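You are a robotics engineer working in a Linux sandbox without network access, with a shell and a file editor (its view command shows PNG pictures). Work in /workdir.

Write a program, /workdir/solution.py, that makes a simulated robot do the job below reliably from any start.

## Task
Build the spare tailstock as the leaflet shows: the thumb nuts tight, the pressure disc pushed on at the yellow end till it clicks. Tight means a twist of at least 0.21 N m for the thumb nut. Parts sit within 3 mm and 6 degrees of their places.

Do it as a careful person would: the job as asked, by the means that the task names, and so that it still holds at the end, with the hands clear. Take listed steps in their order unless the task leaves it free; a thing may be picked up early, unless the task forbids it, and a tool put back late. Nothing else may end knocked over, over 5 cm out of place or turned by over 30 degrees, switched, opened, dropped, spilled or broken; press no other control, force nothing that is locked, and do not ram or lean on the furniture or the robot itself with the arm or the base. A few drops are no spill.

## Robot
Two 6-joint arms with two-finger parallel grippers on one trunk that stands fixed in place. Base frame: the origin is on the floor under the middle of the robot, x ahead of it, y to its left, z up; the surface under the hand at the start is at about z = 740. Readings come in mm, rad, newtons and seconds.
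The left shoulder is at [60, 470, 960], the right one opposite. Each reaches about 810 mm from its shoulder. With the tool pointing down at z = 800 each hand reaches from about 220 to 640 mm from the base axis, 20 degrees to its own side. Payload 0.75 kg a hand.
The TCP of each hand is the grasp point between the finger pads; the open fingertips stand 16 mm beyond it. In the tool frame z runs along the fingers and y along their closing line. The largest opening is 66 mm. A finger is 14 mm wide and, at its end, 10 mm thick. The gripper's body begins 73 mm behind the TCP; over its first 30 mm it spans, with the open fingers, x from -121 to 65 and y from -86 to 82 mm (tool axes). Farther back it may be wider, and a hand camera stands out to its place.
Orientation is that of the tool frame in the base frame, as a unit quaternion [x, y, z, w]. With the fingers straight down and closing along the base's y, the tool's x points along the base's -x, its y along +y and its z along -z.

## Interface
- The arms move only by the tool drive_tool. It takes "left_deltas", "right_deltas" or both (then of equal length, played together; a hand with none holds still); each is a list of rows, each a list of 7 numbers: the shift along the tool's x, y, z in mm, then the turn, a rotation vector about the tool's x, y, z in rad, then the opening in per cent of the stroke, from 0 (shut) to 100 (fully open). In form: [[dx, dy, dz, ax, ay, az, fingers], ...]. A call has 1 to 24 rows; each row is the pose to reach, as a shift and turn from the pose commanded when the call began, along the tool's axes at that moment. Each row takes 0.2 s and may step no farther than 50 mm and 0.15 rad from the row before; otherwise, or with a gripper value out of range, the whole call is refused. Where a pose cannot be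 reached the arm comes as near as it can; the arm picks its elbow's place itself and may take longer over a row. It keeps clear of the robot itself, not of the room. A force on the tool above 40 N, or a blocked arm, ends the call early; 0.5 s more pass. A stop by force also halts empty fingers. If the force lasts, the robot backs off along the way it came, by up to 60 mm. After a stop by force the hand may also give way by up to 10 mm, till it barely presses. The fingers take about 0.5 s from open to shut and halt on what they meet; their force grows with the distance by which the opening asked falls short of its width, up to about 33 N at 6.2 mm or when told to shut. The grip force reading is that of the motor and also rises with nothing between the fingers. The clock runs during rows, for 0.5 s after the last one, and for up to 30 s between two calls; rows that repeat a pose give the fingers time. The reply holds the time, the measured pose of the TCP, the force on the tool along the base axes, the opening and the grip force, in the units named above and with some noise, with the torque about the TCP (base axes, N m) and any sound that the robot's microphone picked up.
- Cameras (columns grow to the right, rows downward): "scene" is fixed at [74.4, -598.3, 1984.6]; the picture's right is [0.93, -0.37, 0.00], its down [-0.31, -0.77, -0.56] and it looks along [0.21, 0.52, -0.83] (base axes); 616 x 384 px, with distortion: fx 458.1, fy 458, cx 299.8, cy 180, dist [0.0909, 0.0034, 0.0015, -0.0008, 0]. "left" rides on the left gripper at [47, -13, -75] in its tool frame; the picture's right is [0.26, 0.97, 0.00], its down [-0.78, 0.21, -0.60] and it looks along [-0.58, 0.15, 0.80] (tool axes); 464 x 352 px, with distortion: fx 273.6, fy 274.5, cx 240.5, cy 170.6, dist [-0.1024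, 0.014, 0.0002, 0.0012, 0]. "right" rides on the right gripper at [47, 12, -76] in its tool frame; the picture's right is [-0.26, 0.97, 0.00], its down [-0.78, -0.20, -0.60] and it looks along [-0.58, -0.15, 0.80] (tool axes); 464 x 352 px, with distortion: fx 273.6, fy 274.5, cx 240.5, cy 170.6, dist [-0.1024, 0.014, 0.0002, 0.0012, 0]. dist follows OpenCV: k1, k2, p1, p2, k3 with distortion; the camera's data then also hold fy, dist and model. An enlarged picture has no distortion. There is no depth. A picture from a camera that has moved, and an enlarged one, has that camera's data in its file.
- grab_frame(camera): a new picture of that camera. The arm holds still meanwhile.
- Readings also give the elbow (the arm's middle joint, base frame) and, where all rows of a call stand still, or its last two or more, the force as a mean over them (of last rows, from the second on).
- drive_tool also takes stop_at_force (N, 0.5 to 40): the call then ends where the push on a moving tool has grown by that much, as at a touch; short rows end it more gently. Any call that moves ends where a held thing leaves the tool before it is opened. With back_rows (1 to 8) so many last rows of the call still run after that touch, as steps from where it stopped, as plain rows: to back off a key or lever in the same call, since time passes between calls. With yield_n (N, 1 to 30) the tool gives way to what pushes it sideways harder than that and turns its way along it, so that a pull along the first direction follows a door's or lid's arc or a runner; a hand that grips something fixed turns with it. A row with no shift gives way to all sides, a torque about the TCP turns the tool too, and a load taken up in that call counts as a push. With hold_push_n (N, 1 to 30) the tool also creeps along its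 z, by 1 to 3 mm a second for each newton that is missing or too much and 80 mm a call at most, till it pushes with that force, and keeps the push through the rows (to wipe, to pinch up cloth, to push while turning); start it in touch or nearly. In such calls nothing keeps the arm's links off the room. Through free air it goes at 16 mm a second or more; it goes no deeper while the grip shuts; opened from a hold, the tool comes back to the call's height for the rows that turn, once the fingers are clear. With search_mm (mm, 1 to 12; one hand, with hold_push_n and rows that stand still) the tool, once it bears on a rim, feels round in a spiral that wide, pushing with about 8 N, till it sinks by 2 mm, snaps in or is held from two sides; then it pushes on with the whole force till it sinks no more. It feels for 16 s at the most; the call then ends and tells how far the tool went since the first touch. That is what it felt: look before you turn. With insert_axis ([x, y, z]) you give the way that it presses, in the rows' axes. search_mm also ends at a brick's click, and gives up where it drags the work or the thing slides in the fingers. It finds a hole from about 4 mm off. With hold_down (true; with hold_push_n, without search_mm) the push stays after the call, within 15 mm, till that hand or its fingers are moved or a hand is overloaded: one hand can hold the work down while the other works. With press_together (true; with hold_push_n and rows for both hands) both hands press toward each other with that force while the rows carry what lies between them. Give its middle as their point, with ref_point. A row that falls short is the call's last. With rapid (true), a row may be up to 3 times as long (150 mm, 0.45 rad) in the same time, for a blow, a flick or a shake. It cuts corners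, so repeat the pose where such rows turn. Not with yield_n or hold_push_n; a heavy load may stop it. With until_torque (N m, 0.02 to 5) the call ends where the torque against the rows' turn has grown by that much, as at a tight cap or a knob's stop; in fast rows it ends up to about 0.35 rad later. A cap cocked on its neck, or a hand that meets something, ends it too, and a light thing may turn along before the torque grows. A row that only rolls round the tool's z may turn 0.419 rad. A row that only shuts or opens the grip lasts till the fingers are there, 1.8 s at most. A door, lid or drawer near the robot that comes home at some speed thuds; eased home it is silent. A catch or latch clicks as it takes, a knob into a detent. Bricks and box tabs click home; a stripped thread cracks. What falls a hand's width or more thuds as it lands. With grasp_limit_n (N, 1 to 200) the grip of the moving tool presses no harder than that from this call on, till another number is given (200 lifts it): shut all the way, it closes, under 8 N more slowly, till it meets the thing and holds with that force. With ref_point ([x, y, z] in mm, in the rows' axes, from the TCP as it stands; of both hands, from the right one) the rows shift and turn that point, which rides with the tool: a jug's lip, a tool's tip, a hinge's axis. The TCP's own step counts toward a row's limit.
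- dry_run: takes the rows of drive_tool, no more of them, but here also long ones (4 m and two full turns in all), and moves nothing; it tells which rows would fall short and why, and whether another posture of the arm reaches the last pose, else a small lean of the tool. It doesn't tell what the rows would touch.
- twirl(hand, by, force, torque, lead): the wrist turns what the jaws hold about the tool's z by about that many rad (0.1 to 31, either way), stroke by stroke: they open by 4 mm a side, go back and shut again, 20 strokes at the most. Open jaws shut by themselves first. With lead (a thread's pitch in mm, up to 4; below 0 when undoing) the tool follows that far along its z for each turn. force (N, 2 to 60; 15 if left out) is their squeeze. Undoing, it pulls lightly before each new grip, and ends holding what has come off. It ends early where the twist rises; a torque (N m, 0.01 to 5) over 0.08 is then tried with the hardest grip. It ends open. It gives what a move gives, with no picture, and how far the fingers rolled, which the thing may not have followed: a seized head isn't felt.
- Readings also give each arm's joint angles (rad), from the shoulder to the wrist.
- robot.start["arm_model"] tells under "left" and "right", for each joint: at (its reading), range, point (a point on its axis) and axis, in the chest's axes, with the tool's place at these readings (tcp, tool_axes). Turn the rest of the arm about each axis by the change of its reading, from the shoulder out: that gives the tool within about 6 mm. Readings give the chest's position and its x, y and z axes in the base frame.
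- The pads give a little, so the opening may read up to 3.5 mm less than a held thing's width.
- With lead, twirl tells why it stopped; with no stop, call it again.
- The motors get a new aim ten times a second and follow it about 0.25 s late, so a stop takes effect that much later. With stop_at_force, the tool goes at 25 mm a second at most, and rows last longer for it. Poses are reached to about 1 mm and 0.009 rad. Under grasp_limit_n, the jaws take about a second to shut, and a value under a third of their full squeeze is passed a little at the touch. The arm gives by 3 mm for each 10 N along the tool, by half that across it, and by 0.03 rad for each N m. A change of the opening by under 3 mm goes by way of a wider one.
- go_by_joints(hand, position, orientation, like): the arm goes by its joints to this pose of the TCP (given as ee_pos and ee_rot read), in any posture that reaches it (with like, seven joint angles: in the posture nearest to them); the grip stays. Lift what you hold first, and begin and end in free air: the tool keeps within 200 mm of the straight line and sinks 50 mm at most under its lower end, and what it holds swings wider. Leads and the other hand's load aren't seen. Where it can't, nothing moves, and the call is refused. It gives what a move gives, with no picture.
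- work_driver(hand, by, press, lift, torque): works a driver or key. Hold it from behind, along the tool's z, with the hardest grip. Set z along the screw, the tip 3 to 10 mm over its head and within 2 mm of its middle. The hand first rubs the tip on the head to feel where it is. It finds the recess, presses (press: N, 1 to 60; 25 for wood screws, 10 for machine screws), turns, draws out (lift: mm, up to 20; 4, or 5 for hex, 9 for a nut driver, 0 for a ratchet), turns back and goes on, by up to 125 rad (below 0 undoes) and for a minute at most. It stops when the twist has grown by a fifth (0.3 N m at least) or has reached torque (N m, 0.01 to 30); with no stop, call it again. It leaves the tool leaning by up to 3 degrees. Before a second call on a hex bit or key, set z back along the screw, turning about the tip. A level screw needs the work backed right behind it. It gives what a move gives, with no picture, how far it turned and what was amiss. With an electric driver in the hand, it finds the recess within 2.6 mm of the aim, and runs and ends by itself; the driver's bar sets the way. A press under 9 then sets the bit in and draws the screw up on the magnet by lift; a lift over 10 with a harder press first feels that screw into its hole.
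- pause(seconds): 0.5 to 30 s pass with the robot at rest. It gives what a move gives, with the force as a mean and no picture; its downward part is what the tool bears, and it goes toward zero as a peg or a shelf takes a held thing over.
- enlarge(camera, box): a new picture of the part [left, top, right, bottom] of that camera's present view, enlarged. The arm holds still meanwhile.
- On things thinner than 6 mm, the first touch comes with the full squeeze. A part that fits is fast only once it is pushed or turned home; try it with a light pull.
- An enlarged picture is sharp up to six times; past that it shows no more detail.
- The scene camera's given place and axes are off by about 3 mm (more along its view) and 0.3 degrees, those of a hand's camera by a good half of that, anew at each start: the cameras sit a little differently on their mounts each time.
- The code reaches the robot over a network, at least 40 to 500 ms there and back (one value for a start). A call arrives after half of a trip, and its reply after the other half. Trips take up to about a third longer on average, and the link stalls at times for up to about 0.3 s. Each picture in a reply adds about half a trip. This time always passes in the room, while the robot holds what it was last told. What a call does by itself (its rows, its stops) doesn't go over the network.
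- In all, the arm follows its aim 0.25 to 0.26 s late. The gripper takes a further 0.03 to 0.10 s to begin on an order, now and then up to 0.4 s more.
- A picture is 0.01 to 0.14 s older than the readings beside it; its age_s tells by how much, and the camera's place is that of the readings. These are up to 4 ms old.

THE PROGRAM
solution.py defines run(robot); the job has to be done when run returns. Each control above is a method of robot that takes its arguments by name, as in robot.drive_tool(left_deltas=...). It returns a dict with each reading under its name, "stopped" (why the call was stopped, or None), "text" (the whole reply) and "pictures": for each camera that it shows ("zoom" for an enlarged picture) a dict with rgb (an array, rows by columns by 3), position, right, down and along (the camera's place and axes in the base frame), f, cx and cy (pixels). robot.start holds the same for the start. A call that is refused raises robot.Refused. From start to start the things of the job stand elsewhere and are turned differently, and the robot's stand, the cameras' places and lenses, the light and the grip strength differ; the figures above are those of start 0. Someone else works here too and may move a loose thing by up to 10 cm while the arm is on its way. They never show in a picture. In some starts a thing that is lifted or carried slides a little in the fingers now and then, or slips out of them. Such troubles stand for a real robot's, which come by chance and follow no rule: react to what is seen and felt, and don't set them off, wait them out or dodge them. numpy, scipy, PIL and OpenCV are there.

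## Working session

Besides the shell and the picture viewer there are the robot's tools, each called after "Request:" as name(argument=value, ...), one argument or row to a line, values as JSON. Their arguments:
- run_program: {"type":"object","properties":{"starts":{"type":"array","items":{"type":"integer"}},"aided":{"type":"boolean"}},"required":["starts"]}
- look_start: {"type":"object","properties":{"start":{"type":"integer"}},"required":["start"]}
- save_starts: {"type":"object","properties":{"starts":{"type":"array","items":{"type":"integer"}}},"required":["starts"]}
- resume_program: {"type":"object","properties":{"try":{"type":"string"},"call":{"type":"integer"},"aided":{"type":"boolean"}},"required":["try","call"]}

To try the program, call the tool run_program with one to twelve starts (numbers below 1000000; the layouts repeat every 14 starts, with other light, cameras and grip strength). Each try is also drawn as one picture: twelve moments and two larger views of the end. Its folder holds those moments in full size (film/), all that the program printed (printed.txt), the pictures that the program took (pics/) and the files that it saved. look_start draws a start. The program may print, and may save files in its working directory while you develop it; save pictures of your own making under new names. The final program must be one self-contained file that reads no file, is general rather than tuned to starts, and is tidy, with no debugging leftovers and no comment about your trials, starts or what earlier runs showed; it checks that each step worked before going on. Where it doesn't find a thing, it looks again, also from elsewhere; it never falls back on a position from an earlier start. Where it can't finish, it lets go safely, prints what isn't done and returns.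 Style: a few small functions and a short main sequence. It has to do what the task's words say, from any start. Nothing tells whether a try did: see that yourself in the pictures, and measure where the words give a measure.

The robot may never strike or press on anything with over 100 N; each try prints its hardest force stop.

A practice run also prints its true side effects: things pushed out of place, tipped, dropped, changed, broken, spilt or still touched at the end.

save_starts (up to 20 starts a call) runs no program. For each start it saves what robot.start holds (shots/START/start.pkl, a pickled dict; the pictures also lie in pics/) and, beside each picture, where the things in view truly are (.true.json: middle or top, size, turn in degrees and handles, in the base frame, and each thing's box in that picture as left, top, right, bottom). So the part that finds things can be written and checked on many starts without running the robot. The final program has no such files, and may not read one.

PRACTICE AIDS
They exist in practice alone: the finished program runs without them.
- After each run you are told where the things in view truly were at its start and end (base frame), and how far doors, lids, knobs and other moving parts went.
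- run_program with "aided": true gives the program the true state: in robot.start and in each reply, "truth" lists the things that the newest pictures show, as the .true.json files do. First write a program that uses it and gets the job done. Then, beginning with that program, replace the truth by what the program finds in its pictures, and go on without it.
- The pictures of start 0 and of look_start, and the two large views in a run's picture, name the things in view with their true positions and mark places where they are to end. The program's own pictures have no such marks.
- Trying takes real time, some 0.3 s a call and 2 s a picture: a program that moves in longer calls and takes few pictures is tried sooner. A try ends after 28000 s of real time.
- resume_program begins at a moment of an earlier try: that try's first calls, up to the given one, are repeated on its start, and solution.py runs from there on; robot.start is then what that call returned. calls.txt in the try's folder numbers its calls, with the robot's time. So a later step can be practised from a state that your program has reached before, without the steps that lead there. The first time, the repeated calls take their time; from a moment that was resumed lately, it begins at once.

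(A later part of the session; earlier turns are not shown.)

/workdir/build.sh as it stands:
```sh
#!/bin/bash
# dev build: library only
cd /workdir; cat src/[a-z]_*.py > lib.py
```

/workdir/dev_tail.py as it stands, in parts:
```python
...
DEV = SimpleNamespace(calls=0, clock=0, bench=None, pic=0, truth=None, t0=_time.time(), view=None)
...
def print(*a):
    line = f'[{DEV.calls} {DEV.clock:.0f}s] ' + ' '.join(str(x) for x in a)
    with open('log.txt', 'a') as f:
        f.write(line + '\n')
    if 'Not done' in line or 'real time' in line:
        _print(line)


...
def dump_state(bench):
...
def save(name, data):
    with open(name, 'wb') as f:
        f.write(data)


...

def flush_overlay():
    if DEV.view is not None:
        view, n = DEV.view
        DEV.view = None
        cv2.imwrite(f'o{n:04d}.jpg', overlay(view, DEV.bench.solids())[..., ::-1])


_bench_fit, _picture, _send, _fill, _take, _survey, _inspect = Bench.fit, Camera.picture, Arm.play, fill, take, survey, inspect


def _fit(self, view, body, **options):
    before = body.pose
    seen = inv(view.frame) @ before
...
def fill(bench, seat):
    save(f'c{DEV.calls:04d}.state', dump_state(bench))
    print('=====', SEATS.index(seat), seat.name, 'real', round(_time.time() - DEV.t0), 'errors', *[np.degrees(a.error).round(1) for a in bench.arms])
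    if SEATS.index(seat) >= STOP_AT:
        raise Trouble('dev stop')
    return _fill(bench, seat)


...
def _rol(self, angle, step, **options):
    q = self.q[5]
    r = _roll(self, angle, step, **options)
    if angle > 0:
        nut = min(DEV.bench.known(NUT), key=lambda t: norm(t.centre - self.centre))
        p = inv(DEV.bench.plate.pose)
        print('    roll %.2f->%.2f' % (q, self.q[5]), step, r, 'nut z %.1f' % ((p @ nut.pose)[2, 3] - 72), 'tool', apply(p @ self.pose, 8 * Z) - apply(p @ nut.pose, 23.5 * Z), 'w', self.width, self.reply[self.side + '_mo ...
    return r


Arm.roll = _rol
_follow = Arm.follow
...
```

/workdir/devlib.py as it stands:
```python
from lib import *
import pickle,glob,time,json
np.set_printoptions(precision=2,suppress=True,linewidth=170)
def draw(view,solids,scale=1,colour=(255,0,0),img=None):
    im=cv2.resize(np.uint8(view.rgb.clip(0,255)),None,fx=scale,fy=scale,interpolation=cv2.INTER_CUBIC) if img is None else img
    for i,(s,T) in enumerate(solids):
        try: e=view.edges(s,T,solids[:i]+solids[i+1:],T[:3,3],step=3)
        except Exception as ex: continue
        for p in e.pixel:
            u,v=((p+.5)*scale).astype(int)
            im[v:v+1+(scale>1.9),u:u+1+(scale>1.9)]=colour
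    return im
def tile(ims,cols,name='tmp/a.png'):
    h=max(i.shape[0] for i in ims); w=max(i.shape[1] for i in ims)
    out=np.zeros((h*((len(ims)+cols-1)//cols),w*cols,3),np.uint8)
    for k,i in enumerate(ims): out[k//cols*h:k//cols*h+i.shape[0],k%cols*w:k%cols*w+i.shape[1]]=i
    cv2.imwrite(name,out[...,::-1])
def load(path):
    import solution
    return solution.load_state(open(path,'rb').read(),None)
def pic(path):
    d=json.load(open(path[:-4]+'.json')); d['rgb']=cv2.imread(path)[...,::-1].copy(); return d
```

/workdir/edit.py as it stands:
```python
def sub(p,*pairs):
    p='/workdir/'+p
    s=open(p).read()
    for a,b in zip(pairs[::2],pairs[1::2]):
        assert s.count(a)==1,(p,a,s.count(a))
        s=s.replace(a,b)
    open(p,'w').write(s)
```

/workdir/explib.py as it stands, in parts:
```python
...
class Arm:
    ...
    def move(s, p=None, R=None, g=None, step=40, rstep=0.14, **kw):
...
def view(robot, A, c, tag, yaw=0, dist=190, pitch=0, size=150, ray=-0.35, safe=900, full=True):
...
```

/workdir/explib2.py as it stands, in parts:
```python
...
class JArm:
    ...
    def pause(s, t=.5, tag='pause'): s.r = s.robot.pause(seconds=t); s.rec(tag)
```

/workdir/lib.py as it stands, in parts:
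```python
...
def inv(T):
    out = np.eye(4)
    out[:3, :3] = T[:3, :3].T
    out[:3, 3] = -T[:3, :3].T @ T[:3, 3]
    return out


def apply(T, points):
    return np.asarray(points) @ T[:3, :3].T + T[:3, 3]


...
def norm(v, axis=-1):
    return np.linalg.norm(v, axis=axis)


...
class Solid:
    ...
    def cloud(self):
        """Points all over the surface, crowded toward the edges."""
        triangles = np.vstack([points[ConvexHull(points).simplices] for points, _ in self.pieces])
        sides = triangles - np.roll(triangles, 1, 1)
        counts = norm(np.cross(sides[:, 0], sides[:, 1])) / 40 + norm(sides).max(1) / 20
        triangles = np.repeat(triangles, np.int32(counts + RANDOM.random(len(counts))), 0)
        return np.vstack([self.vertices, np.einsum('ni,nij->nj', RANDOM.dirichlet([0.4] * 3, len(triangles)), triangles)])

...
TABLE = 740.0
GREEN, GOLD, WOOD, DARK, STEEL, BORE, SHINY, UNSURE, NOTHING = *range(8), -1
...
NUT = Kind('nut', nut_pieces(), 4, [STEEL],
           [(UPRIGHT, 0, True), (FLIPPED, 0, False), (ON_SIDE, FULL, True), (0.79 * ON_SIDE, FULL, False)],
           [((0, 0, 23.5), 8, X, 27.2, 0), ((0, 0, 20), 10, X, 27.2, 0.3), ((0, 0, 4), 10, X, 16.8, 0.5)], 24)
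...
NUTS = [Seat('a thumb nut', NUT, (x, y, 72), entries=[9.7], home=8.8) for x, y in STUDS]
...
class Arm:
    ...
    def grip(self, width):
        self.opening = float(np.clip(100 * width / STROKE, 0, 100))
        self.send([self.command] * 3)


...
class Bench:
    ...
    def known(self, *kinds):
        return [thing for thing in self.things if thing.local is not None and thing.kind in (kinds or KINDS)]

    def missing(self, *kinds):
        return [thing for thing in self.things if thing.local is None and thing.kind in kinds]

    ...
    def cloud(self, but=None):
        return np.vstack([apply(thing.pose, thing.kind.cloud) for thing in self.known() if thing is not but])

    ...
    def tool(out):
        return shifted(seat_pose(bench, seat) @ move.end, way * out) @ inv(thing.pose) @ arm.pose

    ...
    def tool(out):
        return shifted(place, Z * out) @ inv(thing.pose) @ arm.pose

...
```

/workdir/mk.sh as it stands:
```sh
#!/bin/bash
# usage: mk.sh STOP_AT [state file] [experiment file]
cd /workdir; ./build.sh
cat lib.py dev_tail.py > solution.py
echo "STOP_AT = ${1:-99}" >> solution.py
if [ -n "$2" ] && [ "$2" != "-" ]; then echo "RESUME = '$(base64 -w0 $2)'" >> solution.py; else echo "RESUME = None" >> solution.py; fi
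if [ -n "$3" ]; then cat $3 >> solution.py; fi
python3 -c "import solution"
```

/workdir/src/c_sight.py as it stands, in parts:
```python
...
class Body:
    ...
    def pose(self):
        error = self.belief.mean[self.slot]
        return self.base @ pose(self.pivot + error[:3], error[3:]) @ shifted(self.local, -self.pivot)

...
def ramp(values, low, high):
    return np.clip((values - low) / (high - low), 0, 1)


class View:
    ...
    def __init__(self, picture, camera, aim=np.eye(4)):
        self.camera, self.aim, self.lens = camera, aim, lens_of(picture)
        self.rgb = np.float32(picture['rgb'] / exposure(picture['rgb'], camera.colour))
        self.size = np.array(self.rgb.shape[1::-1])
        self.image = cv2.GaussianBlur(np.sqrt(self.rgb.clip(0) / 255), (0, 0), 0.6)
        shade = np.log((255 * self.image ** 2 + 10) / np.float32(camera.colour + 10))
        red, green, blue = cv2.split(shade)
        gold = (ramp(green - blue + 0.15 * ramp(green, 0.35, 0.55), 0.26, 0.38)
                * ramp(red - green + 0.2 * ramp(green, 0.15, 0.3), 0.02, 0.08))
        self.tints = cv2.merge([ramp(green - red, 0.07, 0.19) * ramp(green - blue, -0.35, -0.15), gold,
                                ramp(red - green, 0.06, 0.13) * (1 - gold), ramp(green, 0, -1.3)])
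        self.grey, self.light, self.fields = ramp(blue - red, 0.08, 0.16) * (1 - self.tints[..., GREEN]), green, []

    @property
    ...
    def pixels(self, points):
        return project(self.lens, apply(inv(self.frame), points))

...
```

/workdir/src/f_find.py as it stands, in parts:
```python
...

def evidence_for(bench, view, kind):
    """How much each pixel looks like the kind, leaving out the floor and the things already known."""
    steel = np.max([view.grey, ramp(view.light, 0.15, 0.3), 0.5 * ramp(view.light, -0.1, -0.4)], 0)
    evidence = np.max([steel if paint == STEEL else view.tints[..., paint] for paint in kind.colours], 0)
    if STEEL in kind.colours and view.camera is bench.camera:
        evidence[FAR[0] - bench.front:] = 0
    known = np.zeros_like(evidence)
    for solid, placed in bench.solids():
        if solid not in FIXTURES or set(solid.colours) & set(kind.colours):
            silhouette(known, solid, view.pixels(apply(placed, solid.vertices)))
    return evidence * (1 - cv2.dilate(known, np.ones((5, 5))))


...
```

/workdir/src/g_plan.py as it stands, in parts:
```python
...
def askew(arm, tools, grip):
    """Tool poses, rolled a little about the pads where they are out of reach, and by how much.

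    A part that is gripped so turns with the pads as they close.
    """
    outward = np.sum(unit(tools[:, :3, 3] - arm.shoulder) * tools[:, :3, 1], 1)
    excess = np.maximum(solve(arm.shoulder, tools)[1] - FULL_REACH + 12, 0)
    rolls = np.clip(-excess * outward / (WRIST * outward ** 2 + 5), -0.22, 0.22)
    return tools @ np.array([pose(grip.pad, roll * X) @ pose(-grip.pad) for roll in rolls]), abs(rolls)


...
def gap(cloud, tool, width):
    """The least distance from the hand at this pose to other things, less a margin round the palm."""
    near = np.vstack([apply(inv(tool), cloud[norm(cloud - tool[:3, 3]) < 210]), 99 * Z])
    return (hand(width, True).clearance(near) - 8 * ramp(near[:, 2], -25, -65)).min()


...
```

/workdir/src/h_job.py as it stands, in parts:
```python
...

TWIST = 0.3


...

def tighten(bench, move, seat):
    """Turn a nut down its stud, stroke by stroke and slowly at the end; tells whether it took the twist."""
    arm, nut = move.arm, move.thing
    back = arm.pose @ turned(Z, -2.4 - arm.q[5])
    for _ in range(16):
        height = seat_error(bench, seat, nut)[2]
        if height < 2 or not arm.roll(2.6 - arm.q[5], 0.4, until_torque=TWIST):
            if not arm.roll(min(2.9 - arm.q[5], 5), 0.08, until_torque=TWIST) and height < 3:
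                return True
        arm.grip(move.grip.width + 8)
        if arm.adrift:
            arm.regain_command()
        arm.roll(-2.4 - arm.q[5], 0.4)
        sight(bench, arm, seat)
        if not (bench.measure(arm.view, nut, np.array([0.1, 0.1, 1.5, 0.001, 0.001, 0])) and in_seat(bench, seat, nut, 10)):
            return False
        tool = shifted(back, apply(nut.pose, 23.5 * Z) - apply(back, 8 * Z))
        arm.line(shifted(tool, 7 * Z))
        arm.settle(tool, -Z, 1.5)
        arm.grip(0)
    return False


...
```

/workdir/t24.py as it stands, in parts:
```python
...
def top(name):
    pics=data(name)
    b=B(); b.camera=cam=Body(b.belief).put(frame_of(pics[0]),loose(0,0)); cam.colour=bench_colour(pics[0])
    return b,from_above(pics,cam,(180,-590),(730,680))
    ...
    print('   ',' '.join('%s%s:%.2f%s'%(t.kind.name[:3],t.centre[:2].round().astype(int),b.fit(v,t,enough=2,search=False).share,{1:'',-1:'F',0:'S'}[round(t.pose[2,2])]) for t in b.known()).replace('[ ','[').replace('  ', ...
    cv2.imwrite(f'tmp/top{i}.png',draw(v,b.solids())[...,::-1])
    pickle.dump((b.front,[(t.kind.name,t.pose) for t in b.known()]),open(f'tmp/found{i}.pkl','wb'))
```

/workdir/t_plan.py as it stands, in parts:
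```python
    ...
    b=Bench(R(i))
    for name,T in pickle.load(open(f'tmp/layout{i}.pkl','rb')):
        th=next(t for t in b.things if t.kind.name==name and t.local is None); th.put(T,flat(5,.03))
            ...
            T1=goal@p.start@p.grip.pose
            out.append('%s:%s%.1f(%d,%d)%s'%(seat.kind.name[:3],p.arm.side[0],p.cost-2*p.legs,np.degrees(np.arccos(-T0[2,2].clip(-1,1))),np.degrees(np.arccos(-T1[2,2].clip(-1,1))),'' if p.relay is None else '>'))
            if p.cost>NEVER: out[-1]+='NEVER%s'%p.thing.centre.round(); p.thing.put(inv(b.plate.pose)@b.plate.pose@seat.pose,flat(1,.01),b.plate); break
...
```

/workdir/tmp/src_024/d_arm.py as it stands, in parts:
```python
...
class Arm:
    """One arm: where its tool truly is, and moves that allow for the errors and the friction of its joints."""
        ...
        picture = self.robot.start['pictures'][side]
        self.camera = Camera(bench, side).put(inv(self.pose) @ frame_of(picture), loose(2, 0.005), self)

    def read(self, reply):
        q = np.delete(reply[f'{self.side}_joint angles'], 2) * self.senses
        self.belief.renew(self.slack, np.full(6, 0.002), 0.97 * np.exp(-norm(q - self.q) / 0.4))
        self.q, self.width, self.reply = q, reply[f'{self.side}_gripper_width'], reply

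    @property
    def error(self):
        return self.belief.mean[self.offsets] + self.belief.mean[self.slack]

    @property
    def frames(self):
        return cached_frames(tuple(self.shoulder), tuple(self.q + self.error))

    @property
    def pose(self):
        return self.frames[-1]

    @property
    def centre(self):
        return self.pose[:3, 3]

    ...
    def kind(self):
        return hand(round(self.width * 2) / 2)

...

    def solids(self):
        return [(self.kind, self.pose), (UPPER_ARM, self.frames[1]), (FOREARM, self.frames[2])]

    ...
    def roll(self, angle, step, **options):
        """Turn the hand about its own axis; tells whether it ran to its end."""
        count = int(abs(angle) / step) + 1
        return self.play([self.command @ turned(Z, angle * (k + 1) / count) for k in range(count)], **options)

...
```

```bash
cd /workdir; export OMP_NUM_THREADS=1 OPENBLAS_NUM_THREADS=1; python3 - <<'E'
from t24 import *
b,v=top('024_start6')
r,c=730-287,680-460
np.set_printoptions(linewidth=200,precision=2)
patch=v.rgb[r-30:r+32,c-35:c+35]
print(b.camera.colour, v.rgb[r-22:r-12:2,c+8].round(), v.tints[r-22:r-12:2,c+8,1], v.light[r-22:r-12:2,c+8])
b2,v2=top('007_start13')
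tile([np.hstack([cv2.resize(np.uint8(patch.clip(0,255)),None,fx=6,fy=6),cv2.resize(np.uint8(np.dstack([v.tints[r-30:r+32,c-35:c+35,1]]*3)*255),None,fx=6,fy=6)]),cv2.imread('tmp/top13.png')[...,::-1]],1)
E
```

```text
[137.76 140.   126.89] [[191. 193. 135.]
 [186. 190. 131.]
 [198. 200. 151.]
 [ 51.  36.   4.]
 [ 63.  41.  13.]] [0. 0. 0. 1. 1.] [ 0.29  0.29  0.24 -0.96 -1.08]
```

View /workdir/tmp/a.png

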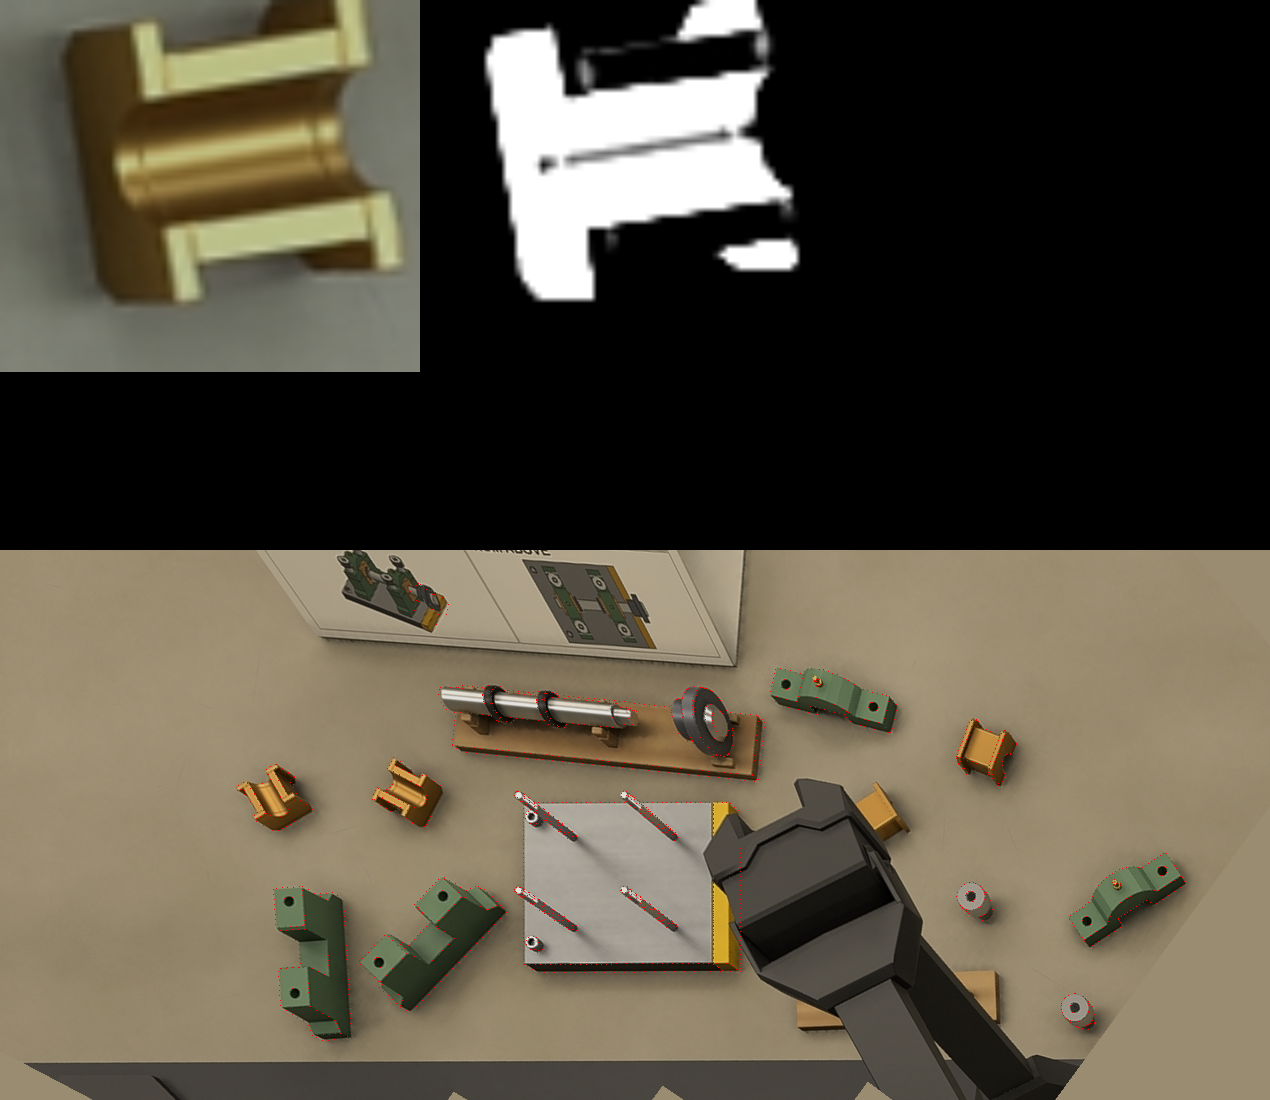

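```bash
cd /workdir; export OMP_NUM_THREADS=1 OPENBLAS_NUM_THREADS=1; python3 - <<'E'
from edit import sub
sub('src/c_sight.py',"0.15 * ramp(green, 0.35, 0.55)","0.12 * ramp(green, 0.17, 0.27)")
E
./mk.sh 99; python3 - <<'E'
from t24 import *
ims=[]
for name in [f'025_start{i}' for i in range(98,110)]+['007_start12','007_start13']:
    b,v=top(name)
    shade=np.log((255*v.image**2+10)/np.float32(b.camera.colour+10)); br=shade[...,2]-shade[...,0]
    a=np.uint8(v.rgb.clip(0,255))[:200]; g=np.uint8(np.dstack([ramp(br,0.0,0.2)]*3)*255)[:200]
    ims+= [cv2.resize(x,None,fx=.5,fy=.5,interpolation=cv2.INTER_AREA) for x in (a,g)]
tile(ims,2)
E
```

```text
(no output)
```

View /workdir/tmp/a.png

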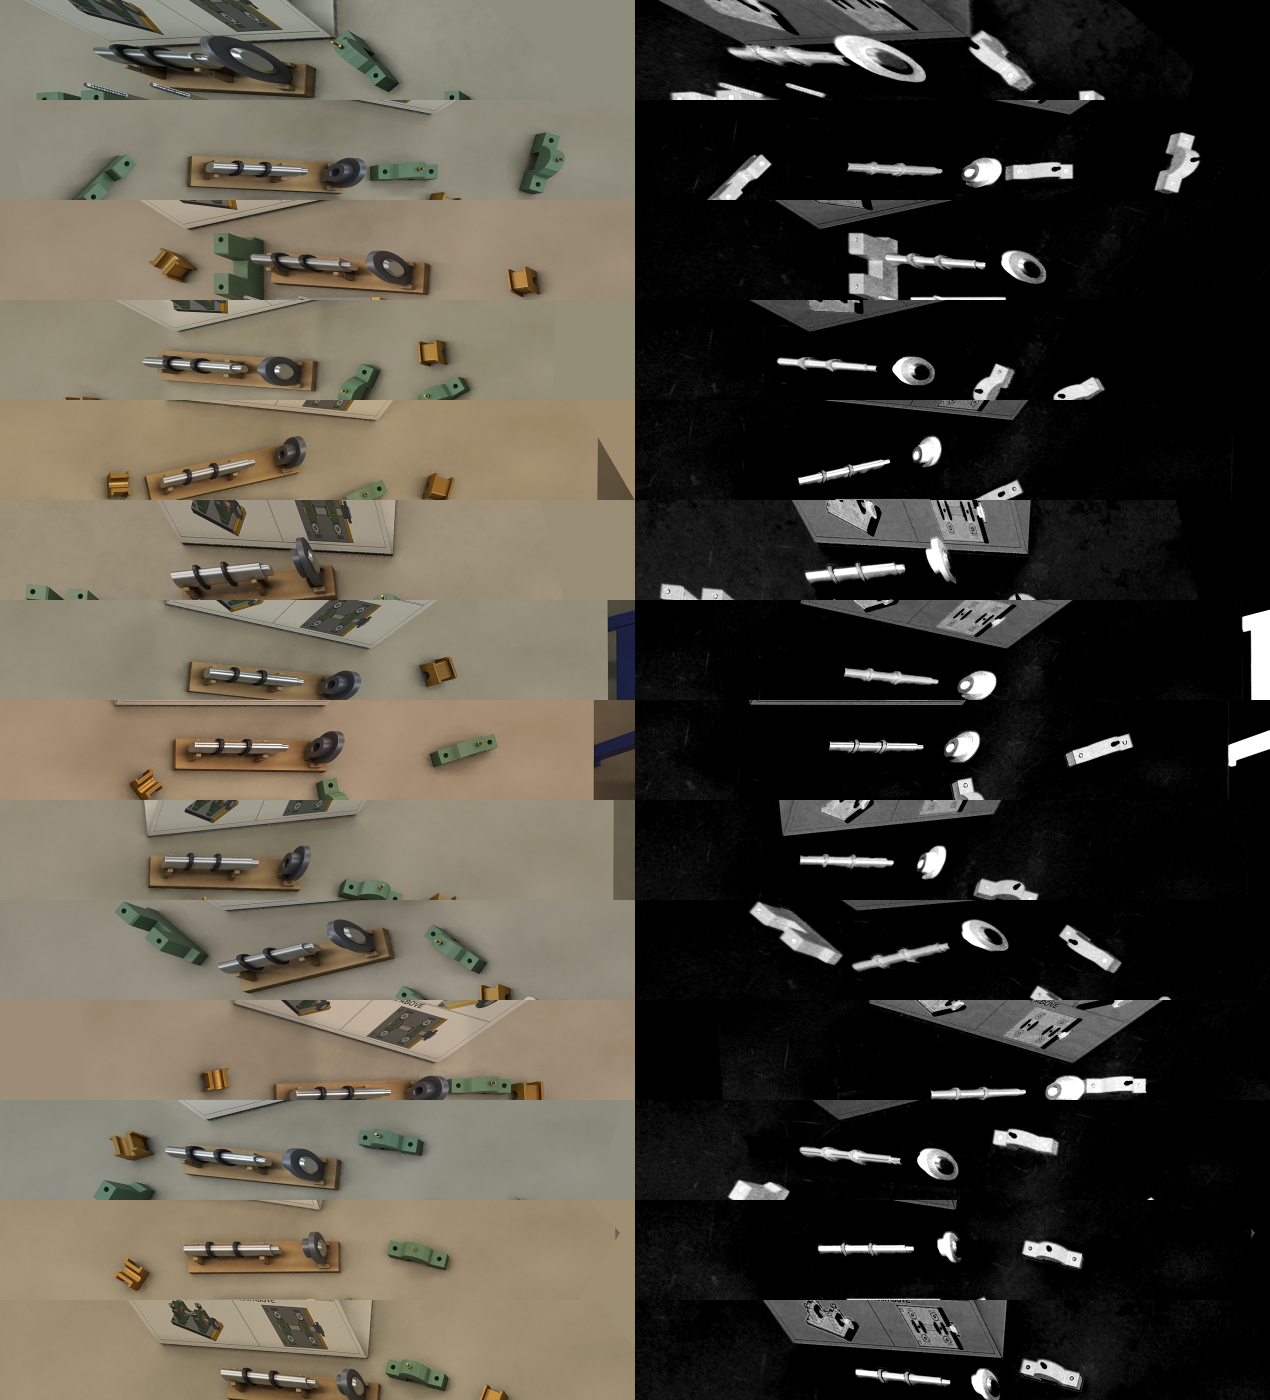

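```bash
cd /workdir; export OMP_NUM_THREADS=1 OPENBLAS_NUM_THREADS=1; python3 - <<'E'
from edit import sub
sub('src/c_sight.py',"""        self.grey, self.light, self.fields = ramp(blue - red, 0.08, 0.16) * (1 - self.tints[..., GREEN]), green, []
""","""        self.cool, self.light, self.fields = (blue - red) * (1 - self.tints[..., GREEN]), green, []
""")
sub('src/f_find.py',
"""def evidence_for(bench, view, kind):
    \"\"\"How much each pixel looks like the kind, leaving out the floor and the things already known.\"\"\"
    steel = np.max([view.grey, ramp""","""def leaflet(view):
    \"\"\"A mask of the leaflet at the back of the bench, whose drawings look like parts.\"\"\"
    paper = cv2.morphologyEx(np.uint8(abs(view.cool - 0.085) < 0.04), cv2.MORPH_OPEN, np.ones((7, 7)))
    paper[max(int(view.pixels([[600, 0, TABLE]])[0, 1]), 0):] = 0
    patches = [patch for patch in cv2.findContours(paper, cv2.RETR_EXTERNAL, cv2.CHAIN_APPROX_SIMPLE)[0]
               if cv2.contourArea(patch) > 1500]
    mask = np.zeros_like(view.cool)
    return cv2.fillConvexPoly(mask, cv2.convexHull(np.vstack(patches)), 1) if patches else mask


def evidence_for(bench, view, kind):
    \"\"\"How much each pixel looks like the kind, leaving out the floor, the leaflet and the things already known.\"\"\"
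    steel = np.max([ramp(view.cool, 0.08, 0.16), ramp""",
"    known = np.zeros_like(evidence)\n","    known = leaflet(view)\n")
E
./mk.sh 99; sed -i "s|cv2.imwrite(f'tmp/top{i}.png',draw(v,b.solids())\[...,::-1\])|cv2.imwrite(f'tmp/top{i}.png',np.uint8(draw(v,b.solids())*(1-.4*leaflet(v)[...,None]*[1,1,0]))[...,::-1])|" t24.py;  python3 t24.py 025_start{98,99,100,101,102,103} 024_start{3,6} 007_start12 > tmp/o1.txt & python3 t24.py 025_start{104,105,106,107,108,109} 007_start13 024_start{9,0} > tmp/o2.txt; wait; cat tmp/o1.txt tmp/o2.txt | grep front;  python3 -c "
import cv2,numpy as np
a=[cv2.resize(cv2.imread(f'tmp/top{i}.png')[:220],None,fx=.5,fy=.5,interpolation=cv2.INTER_AREA) for i in (*range(98,110),12,13)]
cv2.imwrite('tmp/a.png',np.hstack([np.vstack(a[:7]),np.vstack(a[7:])]))"
```

```text
025_start98 0 front 243 missing ['nut'] 12.6
025_start99 1 front 255 missing [] 12.4
025_start100 2 front 257 missing [] 12.5
025_start101 3 front 245 missing [] 12.9
025_start102 4 front 255 missing [] 13.9
025_start103 5 front 245 missing ['shell'] 14.2
024_start3 3 front 255 missing [] 13.3
024_start6 6 front 202 missing [] 12.8
007_start12 12 front 257 missing [] 11.9
025_start104 6 front 199 missing [] 12.5
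025_start105 7 front 246 missing [] 12.1
025_start106 8 front 217 missing [] 12.8
025_start107 9 front 250 missing [] 13.4
025_start108 10 front 203 missing [] 15.1
025_start109 11 front 250 missing [] 13.0
007_start13 13 front 219 missing ['nut board', 'shell', 'nut', 'nut'] 12.9
024_start9 9 front 259 missing [] 9.5
024_start0 0 front 253 missing [] 10.8
```

View /workdir/tmp/a.png

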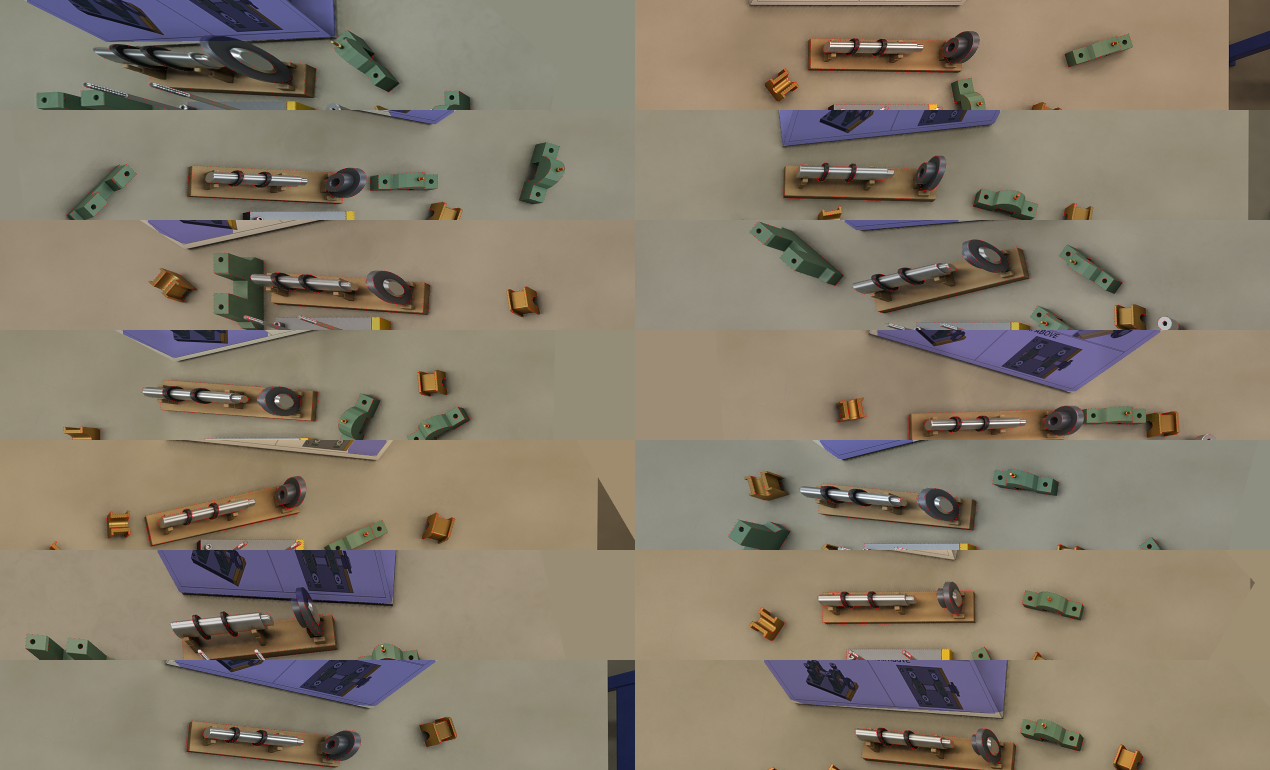

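```bash
cd /workdir; export OMP_NUM_THREADS=1 OPENBLAS_NUM_THREADS=1; sed -i "s|    for name,T in pickle.load(open(f'tmp/layout{i}.pkl','rb')):|    b.front,items=pickle.load(open(f'tmp/found{i if i in (0,12,13) else 98+i}.pkl','rb'))\n    for name,T in items:|" t_plan.py; sed -i "s|'' if p.relay is None else '>'))|'' if p.relay is None else '>%d,%d'%(p.relay[0,3]-b.front,p.relay[1,3])))|" t_plan.py; (timeout 570 python3 t_plan.py "[0,1,2,3,4,5,6]" > tmp/o1.txt &  timeout 570 python3 t_plan.py "[7,8,9,10,11,12,13]" > tmp/o2.txt; wait); cat tmp/o1.txt tmp/o2.txt
```

```text
(no output)
```

```bash
cd /workdir; export OMP_NUM_THREADS=1 OPENBLAS_NUM_THREADS=1; (nohup python3 -u t_plan.py "[7,8,9,10,11,12,13,6]" > tmp/o2.txt 2>&1 &) ; timeout 500 python3 -m cProfile -s tottime t_plan.py "[0]" | head -30 | cut -c1-600
```

```text
layout 0 plate [440. 143. 781.]
    blo:l0.7(0,0) blo:l0.8(4,4) she:l0.6(0,0) she:l1000.6(179,0)NEVER[382. 574. 750.] spi:l0.9(20,5) she:r2.9(9,10)>167,-9 she:l2.8(4,4) she:r2.9(9,10)>167,-9 she:l2.8(4,5) cap:r0.9(0,0)>87,10 cap:l0.9(0,0) cap:r2.0(30,29)>87,10 cap:l0.9(0,0) nut:l1.8(29,29)>77,290 nut:l0.7(0,0) nut:r1.9(4,4)>57,30 nut:l0.7(0,0) nut:r2.5(14,15)>57,30 nut:l1.1(0,0) nut:r5.2(34,55)>47,110 nut:l0.7(0,0) dis:l5.5(39,43)>187,-30 dis:r1.0(14,22) 139.7
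         35121861 function calls (35102128 primitive calls) in 140.793 seconds

   Ordered by: internal time

   ncalls  tottime  percall  cumtime  percall filename:lineno(function)
     5421   35.264    0.007   35.264    0.007 {method 'reduceat' of 'numpy.ufunc' objects}
     5421    9.405    0.002   45.233    0.008 lib.py:153(clearance)
   111980    8.588    0.000   31.667    0.000 lib.py:618(solve)
   212807    8.511    0.000    8.511    0.000 {Rodrigues}
   426675    6.909    0.000    6.909    0.000 {method 'reduce' of 'numpy.ufunc' objects}
       76    6.844    0.090   63.753    0.839 lib.py:1160(cheapest_route)
    59412    6.441    0.000   34.466    0.001 lib.py:1114(strain)
   223969    4.671    0.000   15.682    0.000 numeric.py:1556(cross)
  1463591    4.284    0.000    6.603    0.000 numeric.py:1420(normalize_axis_tuple)
    19804    3.927    0.000   24.587    0.001 lib.py:1103(askew)
     4629    3.302    0.001   54.431    0.012 lib.py:1130(gap)
   336016    3.271    0.000    3.715    0.000 shape_base.py:380(stack)
     3412    3.231    0.001    4.237    0.001 lib.py:1141(relay_poses)
   731791    3.018    0.000   11.016    0.000 numeric.py:1482(moveaxis)
   706155    2.350    0.000    3.254    0.000 _twodim_base_impl.py:176(eye)
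   699061    2.204    0.000   14.665    0.000 lib.py:18(pose)
    76/45    2.077    0.027  139.663    3.104 lib.py:1179(plan)
     7345    1.961    0.000    1.965    0.000 lib.py:42(apply)
   149105    1.880    0.000    5.463    0.000 _linalg.py:2623(norm)
    59418    1.877    0.000    4.301    0.000 lib.py:632(levers)
    59415    1.526    0.000    2.081    0.000 _index_tricks_impl.py:344(__getitem__)
   248470    1.350    0.000    1.350    0.000 _methods.py:98(_clip)
   178236    1.312    0.000    1.372    0.000 lib.py:1120(<genexpr>)
```

```bash
cd /workdir; export OMP_NUM_THREADS=1 OPENBLAS_NUM_THREADS=1; pkill -f t_plan.py; cat tmp/o2.txt; python3 - <<'E'
from edit import sub
sub('src/g_plan.py',"""    near = np.vstack([apply(inv(tool), cloud[norm(cloud - tool[:3, 3]) < 210]), 99 * Z])
""","""    near = apply(inv(tool), cloud)
    spans = np.where(near[:, 2:] < -48, [145, 105, 220], [45, 45 + width / 2, 48])
    near = np.vstack([near[(abs(near) < spans).all(1)], 99 * Z])
""",
"""    return tools @ np.array([pose(grip.pad, roll * X) @ pose(-grip.pad) for roll in rolls]), abs(rolls)
""","""    turns = np.tile(np.eye(4), (len(rolls), 1, 1))
    turns[:, :3, :3] = Rotation.from_rotvec(rolls[:, None] * X).as_matrix()
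    return tools @ (pose(grip.pad) @ turns @ pose(-grip.pad)), abs(rolls)
""")
E
./build.sh; (nohup python3 -u t_plan.py "[7,8,9,10,11,12,13]" > tmp/o2.txt 2>&1 &) ; (nohup python3 -u t_plan.py "[1,2,3,4,5,6]" > tmp/o1.txt 2>&1 &) ; sleep 560; cat tmp/o1.txt tmp/o2.txt
```

```text
layout 7 plate [435. 192. 781.]
    blo:l0.8(0,0) blo:l0.8(4,4) she:l0.6(0,0) she:l0.6(4,4) spi:l2.7(38,25) she:r1.7(14,15)>124,50 she:l1.5(0,0) she:r1.7(14,15)>124,50 she:l1.5(0,0) cap:l3.1(30,29) cap:r4.5(17,14)>74,50 cap:l0.9(0,0) nut:l1.4(5,4) nut:r1.5(9,10)>164,0 nut:l1.4(4,4) nut:r1.5(9,10)>164,0 nut:l1.4(5,4) nut:r3.4(26,45)>164,0 nut:l1.4(4,4) dis:l3.6(31,10) 92.8
layout 8 plate [398. 149. 781.]
layout 1 plate [444.  92. 781.]
    blo:l1.0(4,4) blo:l0.9(10,10) she:l0.7(9,9) she:l0.6(0,0) spi:l1.5(28,20) she:r5.6(19,19) she:r3.5(0,0)>45,0 she:l1.5(0,0) cap:r4.1(40,39) cap:r5.4(24,25)>55,20 cap:l0.9(0,0) nut:l1.5(4,4) nut:r2.0(0,0)>55,0 nut:l0.7(0,0) nut:r4.7(0,0)>55,0 nut:l3.3(10,10) nut:r2.0(0,0)>55,0 nut:l0.7(0,0) dis:r4.3(48,44) 43.1
layout 2 plate [447.   0. 781.]
    blo:l3.0(9,9)>63,90 blo:r2.1(15,15) blo:l1.4(15,15) she:l2.8(0,0)>43,30 she:r0.7(9,10) she:l1.4(15,15) spi:l27.5(48,45)>113,330 spi:l3.3(10,50) she:r1.9(4,5) she:r4.2(14,14)>53,10 she:l1.9(0,0) cap:r1.2(4,5) cap:l2.6(14,15) nut:r4.5(0,0)>53,0 nut:l3.0(10,10) nut:r2.1(0,0)>53,0 nut:l0.7(0,0) nut:r3.3(10,10) nut:r2.0(26,45)>163,-160 nut:r0.6(0,0) dis:r1.2(20,0) 47.8
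layout 3 plate [432. 146. 781.]
    blo:l0.7(0,0) blo:l0.7(0,0) she:l0.6(0,0) she:l0.6(4,5) spi:l1.2(22,9) she:r1.5(0,0)>75,-10 she:l1.5(0,0) she:r2.0(19,19)>75,-9 she:l1.5(0,0) cap:r0.9(0,0)>75,0 cap:l0.9(0,0) cap:r4.0(30,30)>75,0 cap:l0.9(0,0) nut:r0.7(0,0)>75,0 nut:l0.7(0,0) nut:r0.7(0,0)>75,0 nut:l0.7(0,0) nut:r0.8(0,0)>75,0 nut:l0.8(0,0) nut:r6.3(49,39)>153,-83 nut:r3.5(34,55)>75,0 nut:l0.7(0,0) dis:l5.7(35,36)>75,-9 dis:l0.7(4,11) 63.7
layout 4 plate [444. 185. 781.]
    blo:l0.7(0,0) blo:l0.7(0,0) she:l0.6(0,0) she:l1.0(15,15) spi:l0.8(14,10) she:r1.9(14,15)>155,30 she:l1.6(0,0) she:r2.1(14,15)>155,30 she:l1.6(0,0) cap:l0.9(0,0) cap:l3.2(30,30) nut:l0.7(0,0) nut:r1.0(14,15)>155,30 nut:l0.8(0,0) nut:r1.0(14,15)>155,30 nut:l0.8(0,0) nut:r1.7(9,10)>165,0 nut:l1.6(4,4) dis:l5.0(32,11) 41.1
layout 5 plate [387. 145. 781.]
    blo:l0.7(0,0) blo:l0.8(0,0) she:l0.6(0,0) she:r1000.6(0,0)>75,9NEVER[ 446. -240.  750.] spi:l0.7(11,5) she:r1.5(0,0)>75,9 she:l1.5(0,0) shell:MISSING cap:l2.3(15,15) cap:r0.7(5,4)>85,0 cap:l0.6(0,0) nut:l0.7(0,0) nut:r1.1(0,0)>115,-20 nut:l1.1(0,0) nut:r1.1(0,0)>115,-20 nut:l1.1(0,0) nut:l3.3(9,10) dis:l1.8(22,10) 23.8
layout 6 plate [386. 153. 781.]
    blo:l0.7(0,0) blo:l0.8(0,0) she:l0.6(0,0) she:l0.8(10,9) spi:l0.9(20,5) she:r2.5(4,5)>61,60 she:l1.5(0,0) she:r3.2(19,19)>61,80 she:l1.5(0,0) cap:l2.2(25,24) cap:r0.9(0,0)>111,-10 cap:l0.9(0,0) nut:l2.2(4,4) nut:r0.7(0,0)>111,-10 nut:l0.7(0,0) nut:r0.7(0,0)>111,-10 nut:l0.7(0,0) nut:r3.1(0,0)>184,-78 nut:r3.1(40,50)>81,0 nut:l0.7(0,0) dis:l2.1(30,0) 39.6
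layout 7 plate [435. 192. 781.]
    blo:l0.8(0,0) blo:l0.8(4,4) she:l0.6(0,0) she:l0.6(4,4) spi:l2.7(38,25) she:r1.7(14,15)>124,50 she:l1.5(0,0) she:r1.7(14,15)>124,50 she:l1.5(0,0) cap:l3.1(30,29) cap:r4.5(17,14)>74,50 cap:l0.9(0,0) nut:l1.4(5,4) nut:r1.5(9,10)>164,0 nut:l1.4(4,4) nut:r1.5(9,10)>164,0 nut:l1.4(5,4) nut:r3.4(26,45)>164,0 nut:l1.4(4,4) dis:l3.6(31,10) 43.5
layout 8 plate [398. 149. 781.]
    blo:l0.7(0,0) blo:l0.8(0,0) she:l0.6(0,0) she:l0.6(0,0) spi:l0.8(20,0) she:r3.4(19,19)>53,100 she:l1.5(0,0) she:r3.4(19,19)>53,100 she:l1.5(0,0) cap:l1.3(0,0) cap:r1.5(24,24)>93,10 cap:l0.9(0,0) nut:l0.7(0,0) nut:r0.8(4,4)>153,0 nut:l0.8(0,0) nut:r0.8(4,4)>153,0 nut:l0.8(0,0) nut:r1.2(4,4)>163,-10 nut:l1.2(4,5) dis:l2.0(14,10) 46.2
layout 9 plate [438.  -9. 781.]
    blo:l3.8(0,0)>30,20 blo:r0.8(4,4) blo:l3.9(25,24) she:l1.9(0,0)>60,80 she:r0.9(14,14) she:l0.7(9,9) spi:l11.8(52,45)>150,230 spi:l3.6(10,50) she:r1.6(0,0) she:r4.7(19,20) cap:r1.1(0,0) cap:r3.9(35,34) nut:r4.5(34,35)>80,160 nut:l3.0(10,9) nut:r2.1(34,35)>80,160 nut:l0.7(0,0) nut:r2.5(4,4) nut:l6.7(49,39)>91,166 nut:r3.7(50,40)>140,-170 nut:r0.6(0,0) dis:r3.6(31,10) 48.4
layout 10 plate [391.  -6. 781.]
    blo:l3.5(29,30) blo:l0.8(0,0) she:l2.1(25,25) she:l2.1(10,10) spi:l8.0(52,45)>157,230 spi:l1.3(19,27) she:r1.5(0,0) she:r2.7(15,14) cap:r1.5(0,0) cap:r3.7(30,30) nut:l1.9(25,24)>157,230 nut:l1.1(0,0) nut:r2.3(4,4) nut:r0.8(0,0) nut:r0.6(0,0) dis:r0.6(10,0) 25.1
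layout 11 plate [437.  98. 781.]
    blo:l0.9(4,4) blo:l0.7(0,0) she:l0.6(4,4) she:l2.3(14,14) spi:l2.5(31,9) she:r3.4(0,0)>150,-70 she:l3.4(20,19) she:r3.3(9,10)>50,60 she:l1.5(0,0) cap:r2.5(0,0)>150,-100 cap:l2.5(29,29) cap:r7.2(35,34)>150,-100 cap:l2.5(29,29) nut:l1.5(29,30)>80,320 nut:l0.7(0,0) nut:r2.4(9,9)>50,60 nut:l0.7(0,0) nut:r3.9(0,0)>140,-60 nut:l3.9(10,9) nut:r2.4(9,9)>50,60 nut:l0.7(0,0) dis:r4.4(43,40) 49.9
layout 12 plate [445. 145. 781.]
    blo:l0.7(0,0) blo:l0.7(0,0) she:l0.6(0,0) she:l1.0(10,10) spi:l4.8(31,25) she:r1.5(0,0)>83,10 she:l1.5(0,0) she:r1.5(0,0)>83,10 she:l1.5(0,0) cap:r1.2(15,14)>73,0 cap:l0.9(0,0) cap:r3.3(30,29)>73,0 cap:l0.9(0,0) nut:l0.7(0,0) nut:l2.8(5,5) nut:r2.1(0,0)>63,20 nut:l1.3(4,5) nut:r1.5(0,0)>63,20 nut:l0.7(0,0) dis:l8.1(37,15) 38.6
layout 13 plate [388.  42. 781.]
    blo:l1.1(9,10) blo:l0.7(0,0) she:l0.8(9,10) she:l0.6(0,0) spi:l2.4(31,10) she:r1.8(0,0) shell:MISSING cap:r1.2(4,5) cap:r3.0(20,20)>81,-120 cap:l1.5(25,25) nut:r2.9(0,0)>41,0 nut:l0.7(0,0) nut:r3.2(15,14)>41,80 nut:l0.7(0,0) nut:MISSING nut:MISSING dis:r0.9(22,9) 13.0
```

```bash
cd /workdir; export OMP_NUM_THREADS=1 OPENBLAS_NUM_THREADS=1; python3 - <<'E'
from edit import sub
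sub('src/d_arm.py',"""    def solids(self):
""","""    @property
    def torque(self):
        \"\"\"The twist with which the wrist turns the hand about its own axis.\"\"\"
        return -self.pose[:3, 2] @ self.reply[f'{self.side}_moment']

    def solids(self):
""")
sub('src/h_job.py',"""        if height < 2 or not arm.roll(2.6 - arm.q[5], 0.4, until_torque=TWIST):
            if not arm.roll(min(2.9 - arm.q[5], 5), 0.08, until_torque=TWIST) and height < 3:
                return True
""","""        if height > 2.2:
            arm.roll(2.6 - arm.q[5], 0.4, until_torque=TWIST)
        if wind(arm, move.grip.width) and height < 3:
            return True
""",
"""def tighten(""","""def wind(arm, width):
    \"\"\"Roll on in short steps, as far as the wrist goes; tells whether the twist rose to that of a tight nut.\"\"\"
    for _ in range(30):
        if arm.q[5] > 2.5 or not arm.roll(0.2, 0.11) or arm.width < width - 4:
            break
        if arm.torque > TWIST:
            return True
    return False


def tighten(""","TWIST = 0.3\n","TWIST = 0.33\n")
sub('dev_tail.py',"""self.reply[self.side + '_moment'])
    return r


Arm.roll = _rol""","""'tq %.2f' % self.torque) if angle > 0.3 else DEV.steps.append('%.2f:%.2f(%.1f,%.1f)' % (self.q[5], self.torque, self.width, norm((apply(self.pose, 8 * Z) - apply(nut.pose, 23.5 * Z))[:2])))
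    else:
        print('    back tq %.2f' % self.torque)
    return r


Arm.roll = _rol
_wind, _search = wind, search
DEV.steps, DEV.seat = [], None


def wind(arm, width):
    DEV.steps = []
    r = _wind(arm, width)
    if r and PROBE and DEV.seat is NUTS[3]:
        DEV.steps.append('PROBE')
        nut = min(DEV.bench.known(NUT), key=lambda t: norm(t.centre - arm.centre))
        for _ in range(8):
            if arm.q[5] > 2.75 or not arm.roll(0.1, 0.11) or arm.torque > 0.75 or norm((apply(arm.pose, 8 * Z) - apply(nut.pose, 23.5 * Z))[:2]) > 3.5:
                break
    if DEV.steps:
        print('    wind', r, ' '.join(DEV.steps))
    return r


def search(bench, kinds, near):
    before = bench.missing(*kinds)
    _search(bench, kinds, near)
    if before:
        print('search', near.round(), [(t.kind.name, None if t.local is None else (t.centre.round(), round(float(t.pose[2, 2]), 1))) for t in before])


PROBE = True""",
"""    flush_overlay()
    return _send(self, commands, **options)
""","""    flush_overlay()
    q0 = self.pose
    try:
        return _send(self, commands, **options)
    except Slipped:
        print('SLIPPED', self.held.kind.name, 'from', q0[:3, 3].round(), 'at', self.centre.round(), 'w', self.width, 'rows', len(commands))
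        self.robot.pause(seconds=2)
        r = self.robot.grab_frame(camera=self.side)
        cv2.imwrite(f'slip{DEV.calls}.png', r['pictures'][self.side]['rgb'][..., ::-1])
        print('  truth', [(t['name'], t['centre'], t['yaw'], t['tilt']) for t in r.get('truth') or [] if norm(np.subtract(t['centre'], self.centre)[:2]) < 130])
        raise
""",
"""    save(f'c{DEV.calls:04d}.state', dump_state(bench))
""","""    save(f'c{DEV.calls:04d}.state', dump_state(bench))
    DEV.seat = seat
""")
E
./mk.sh 99
```

```text
(no output)
```

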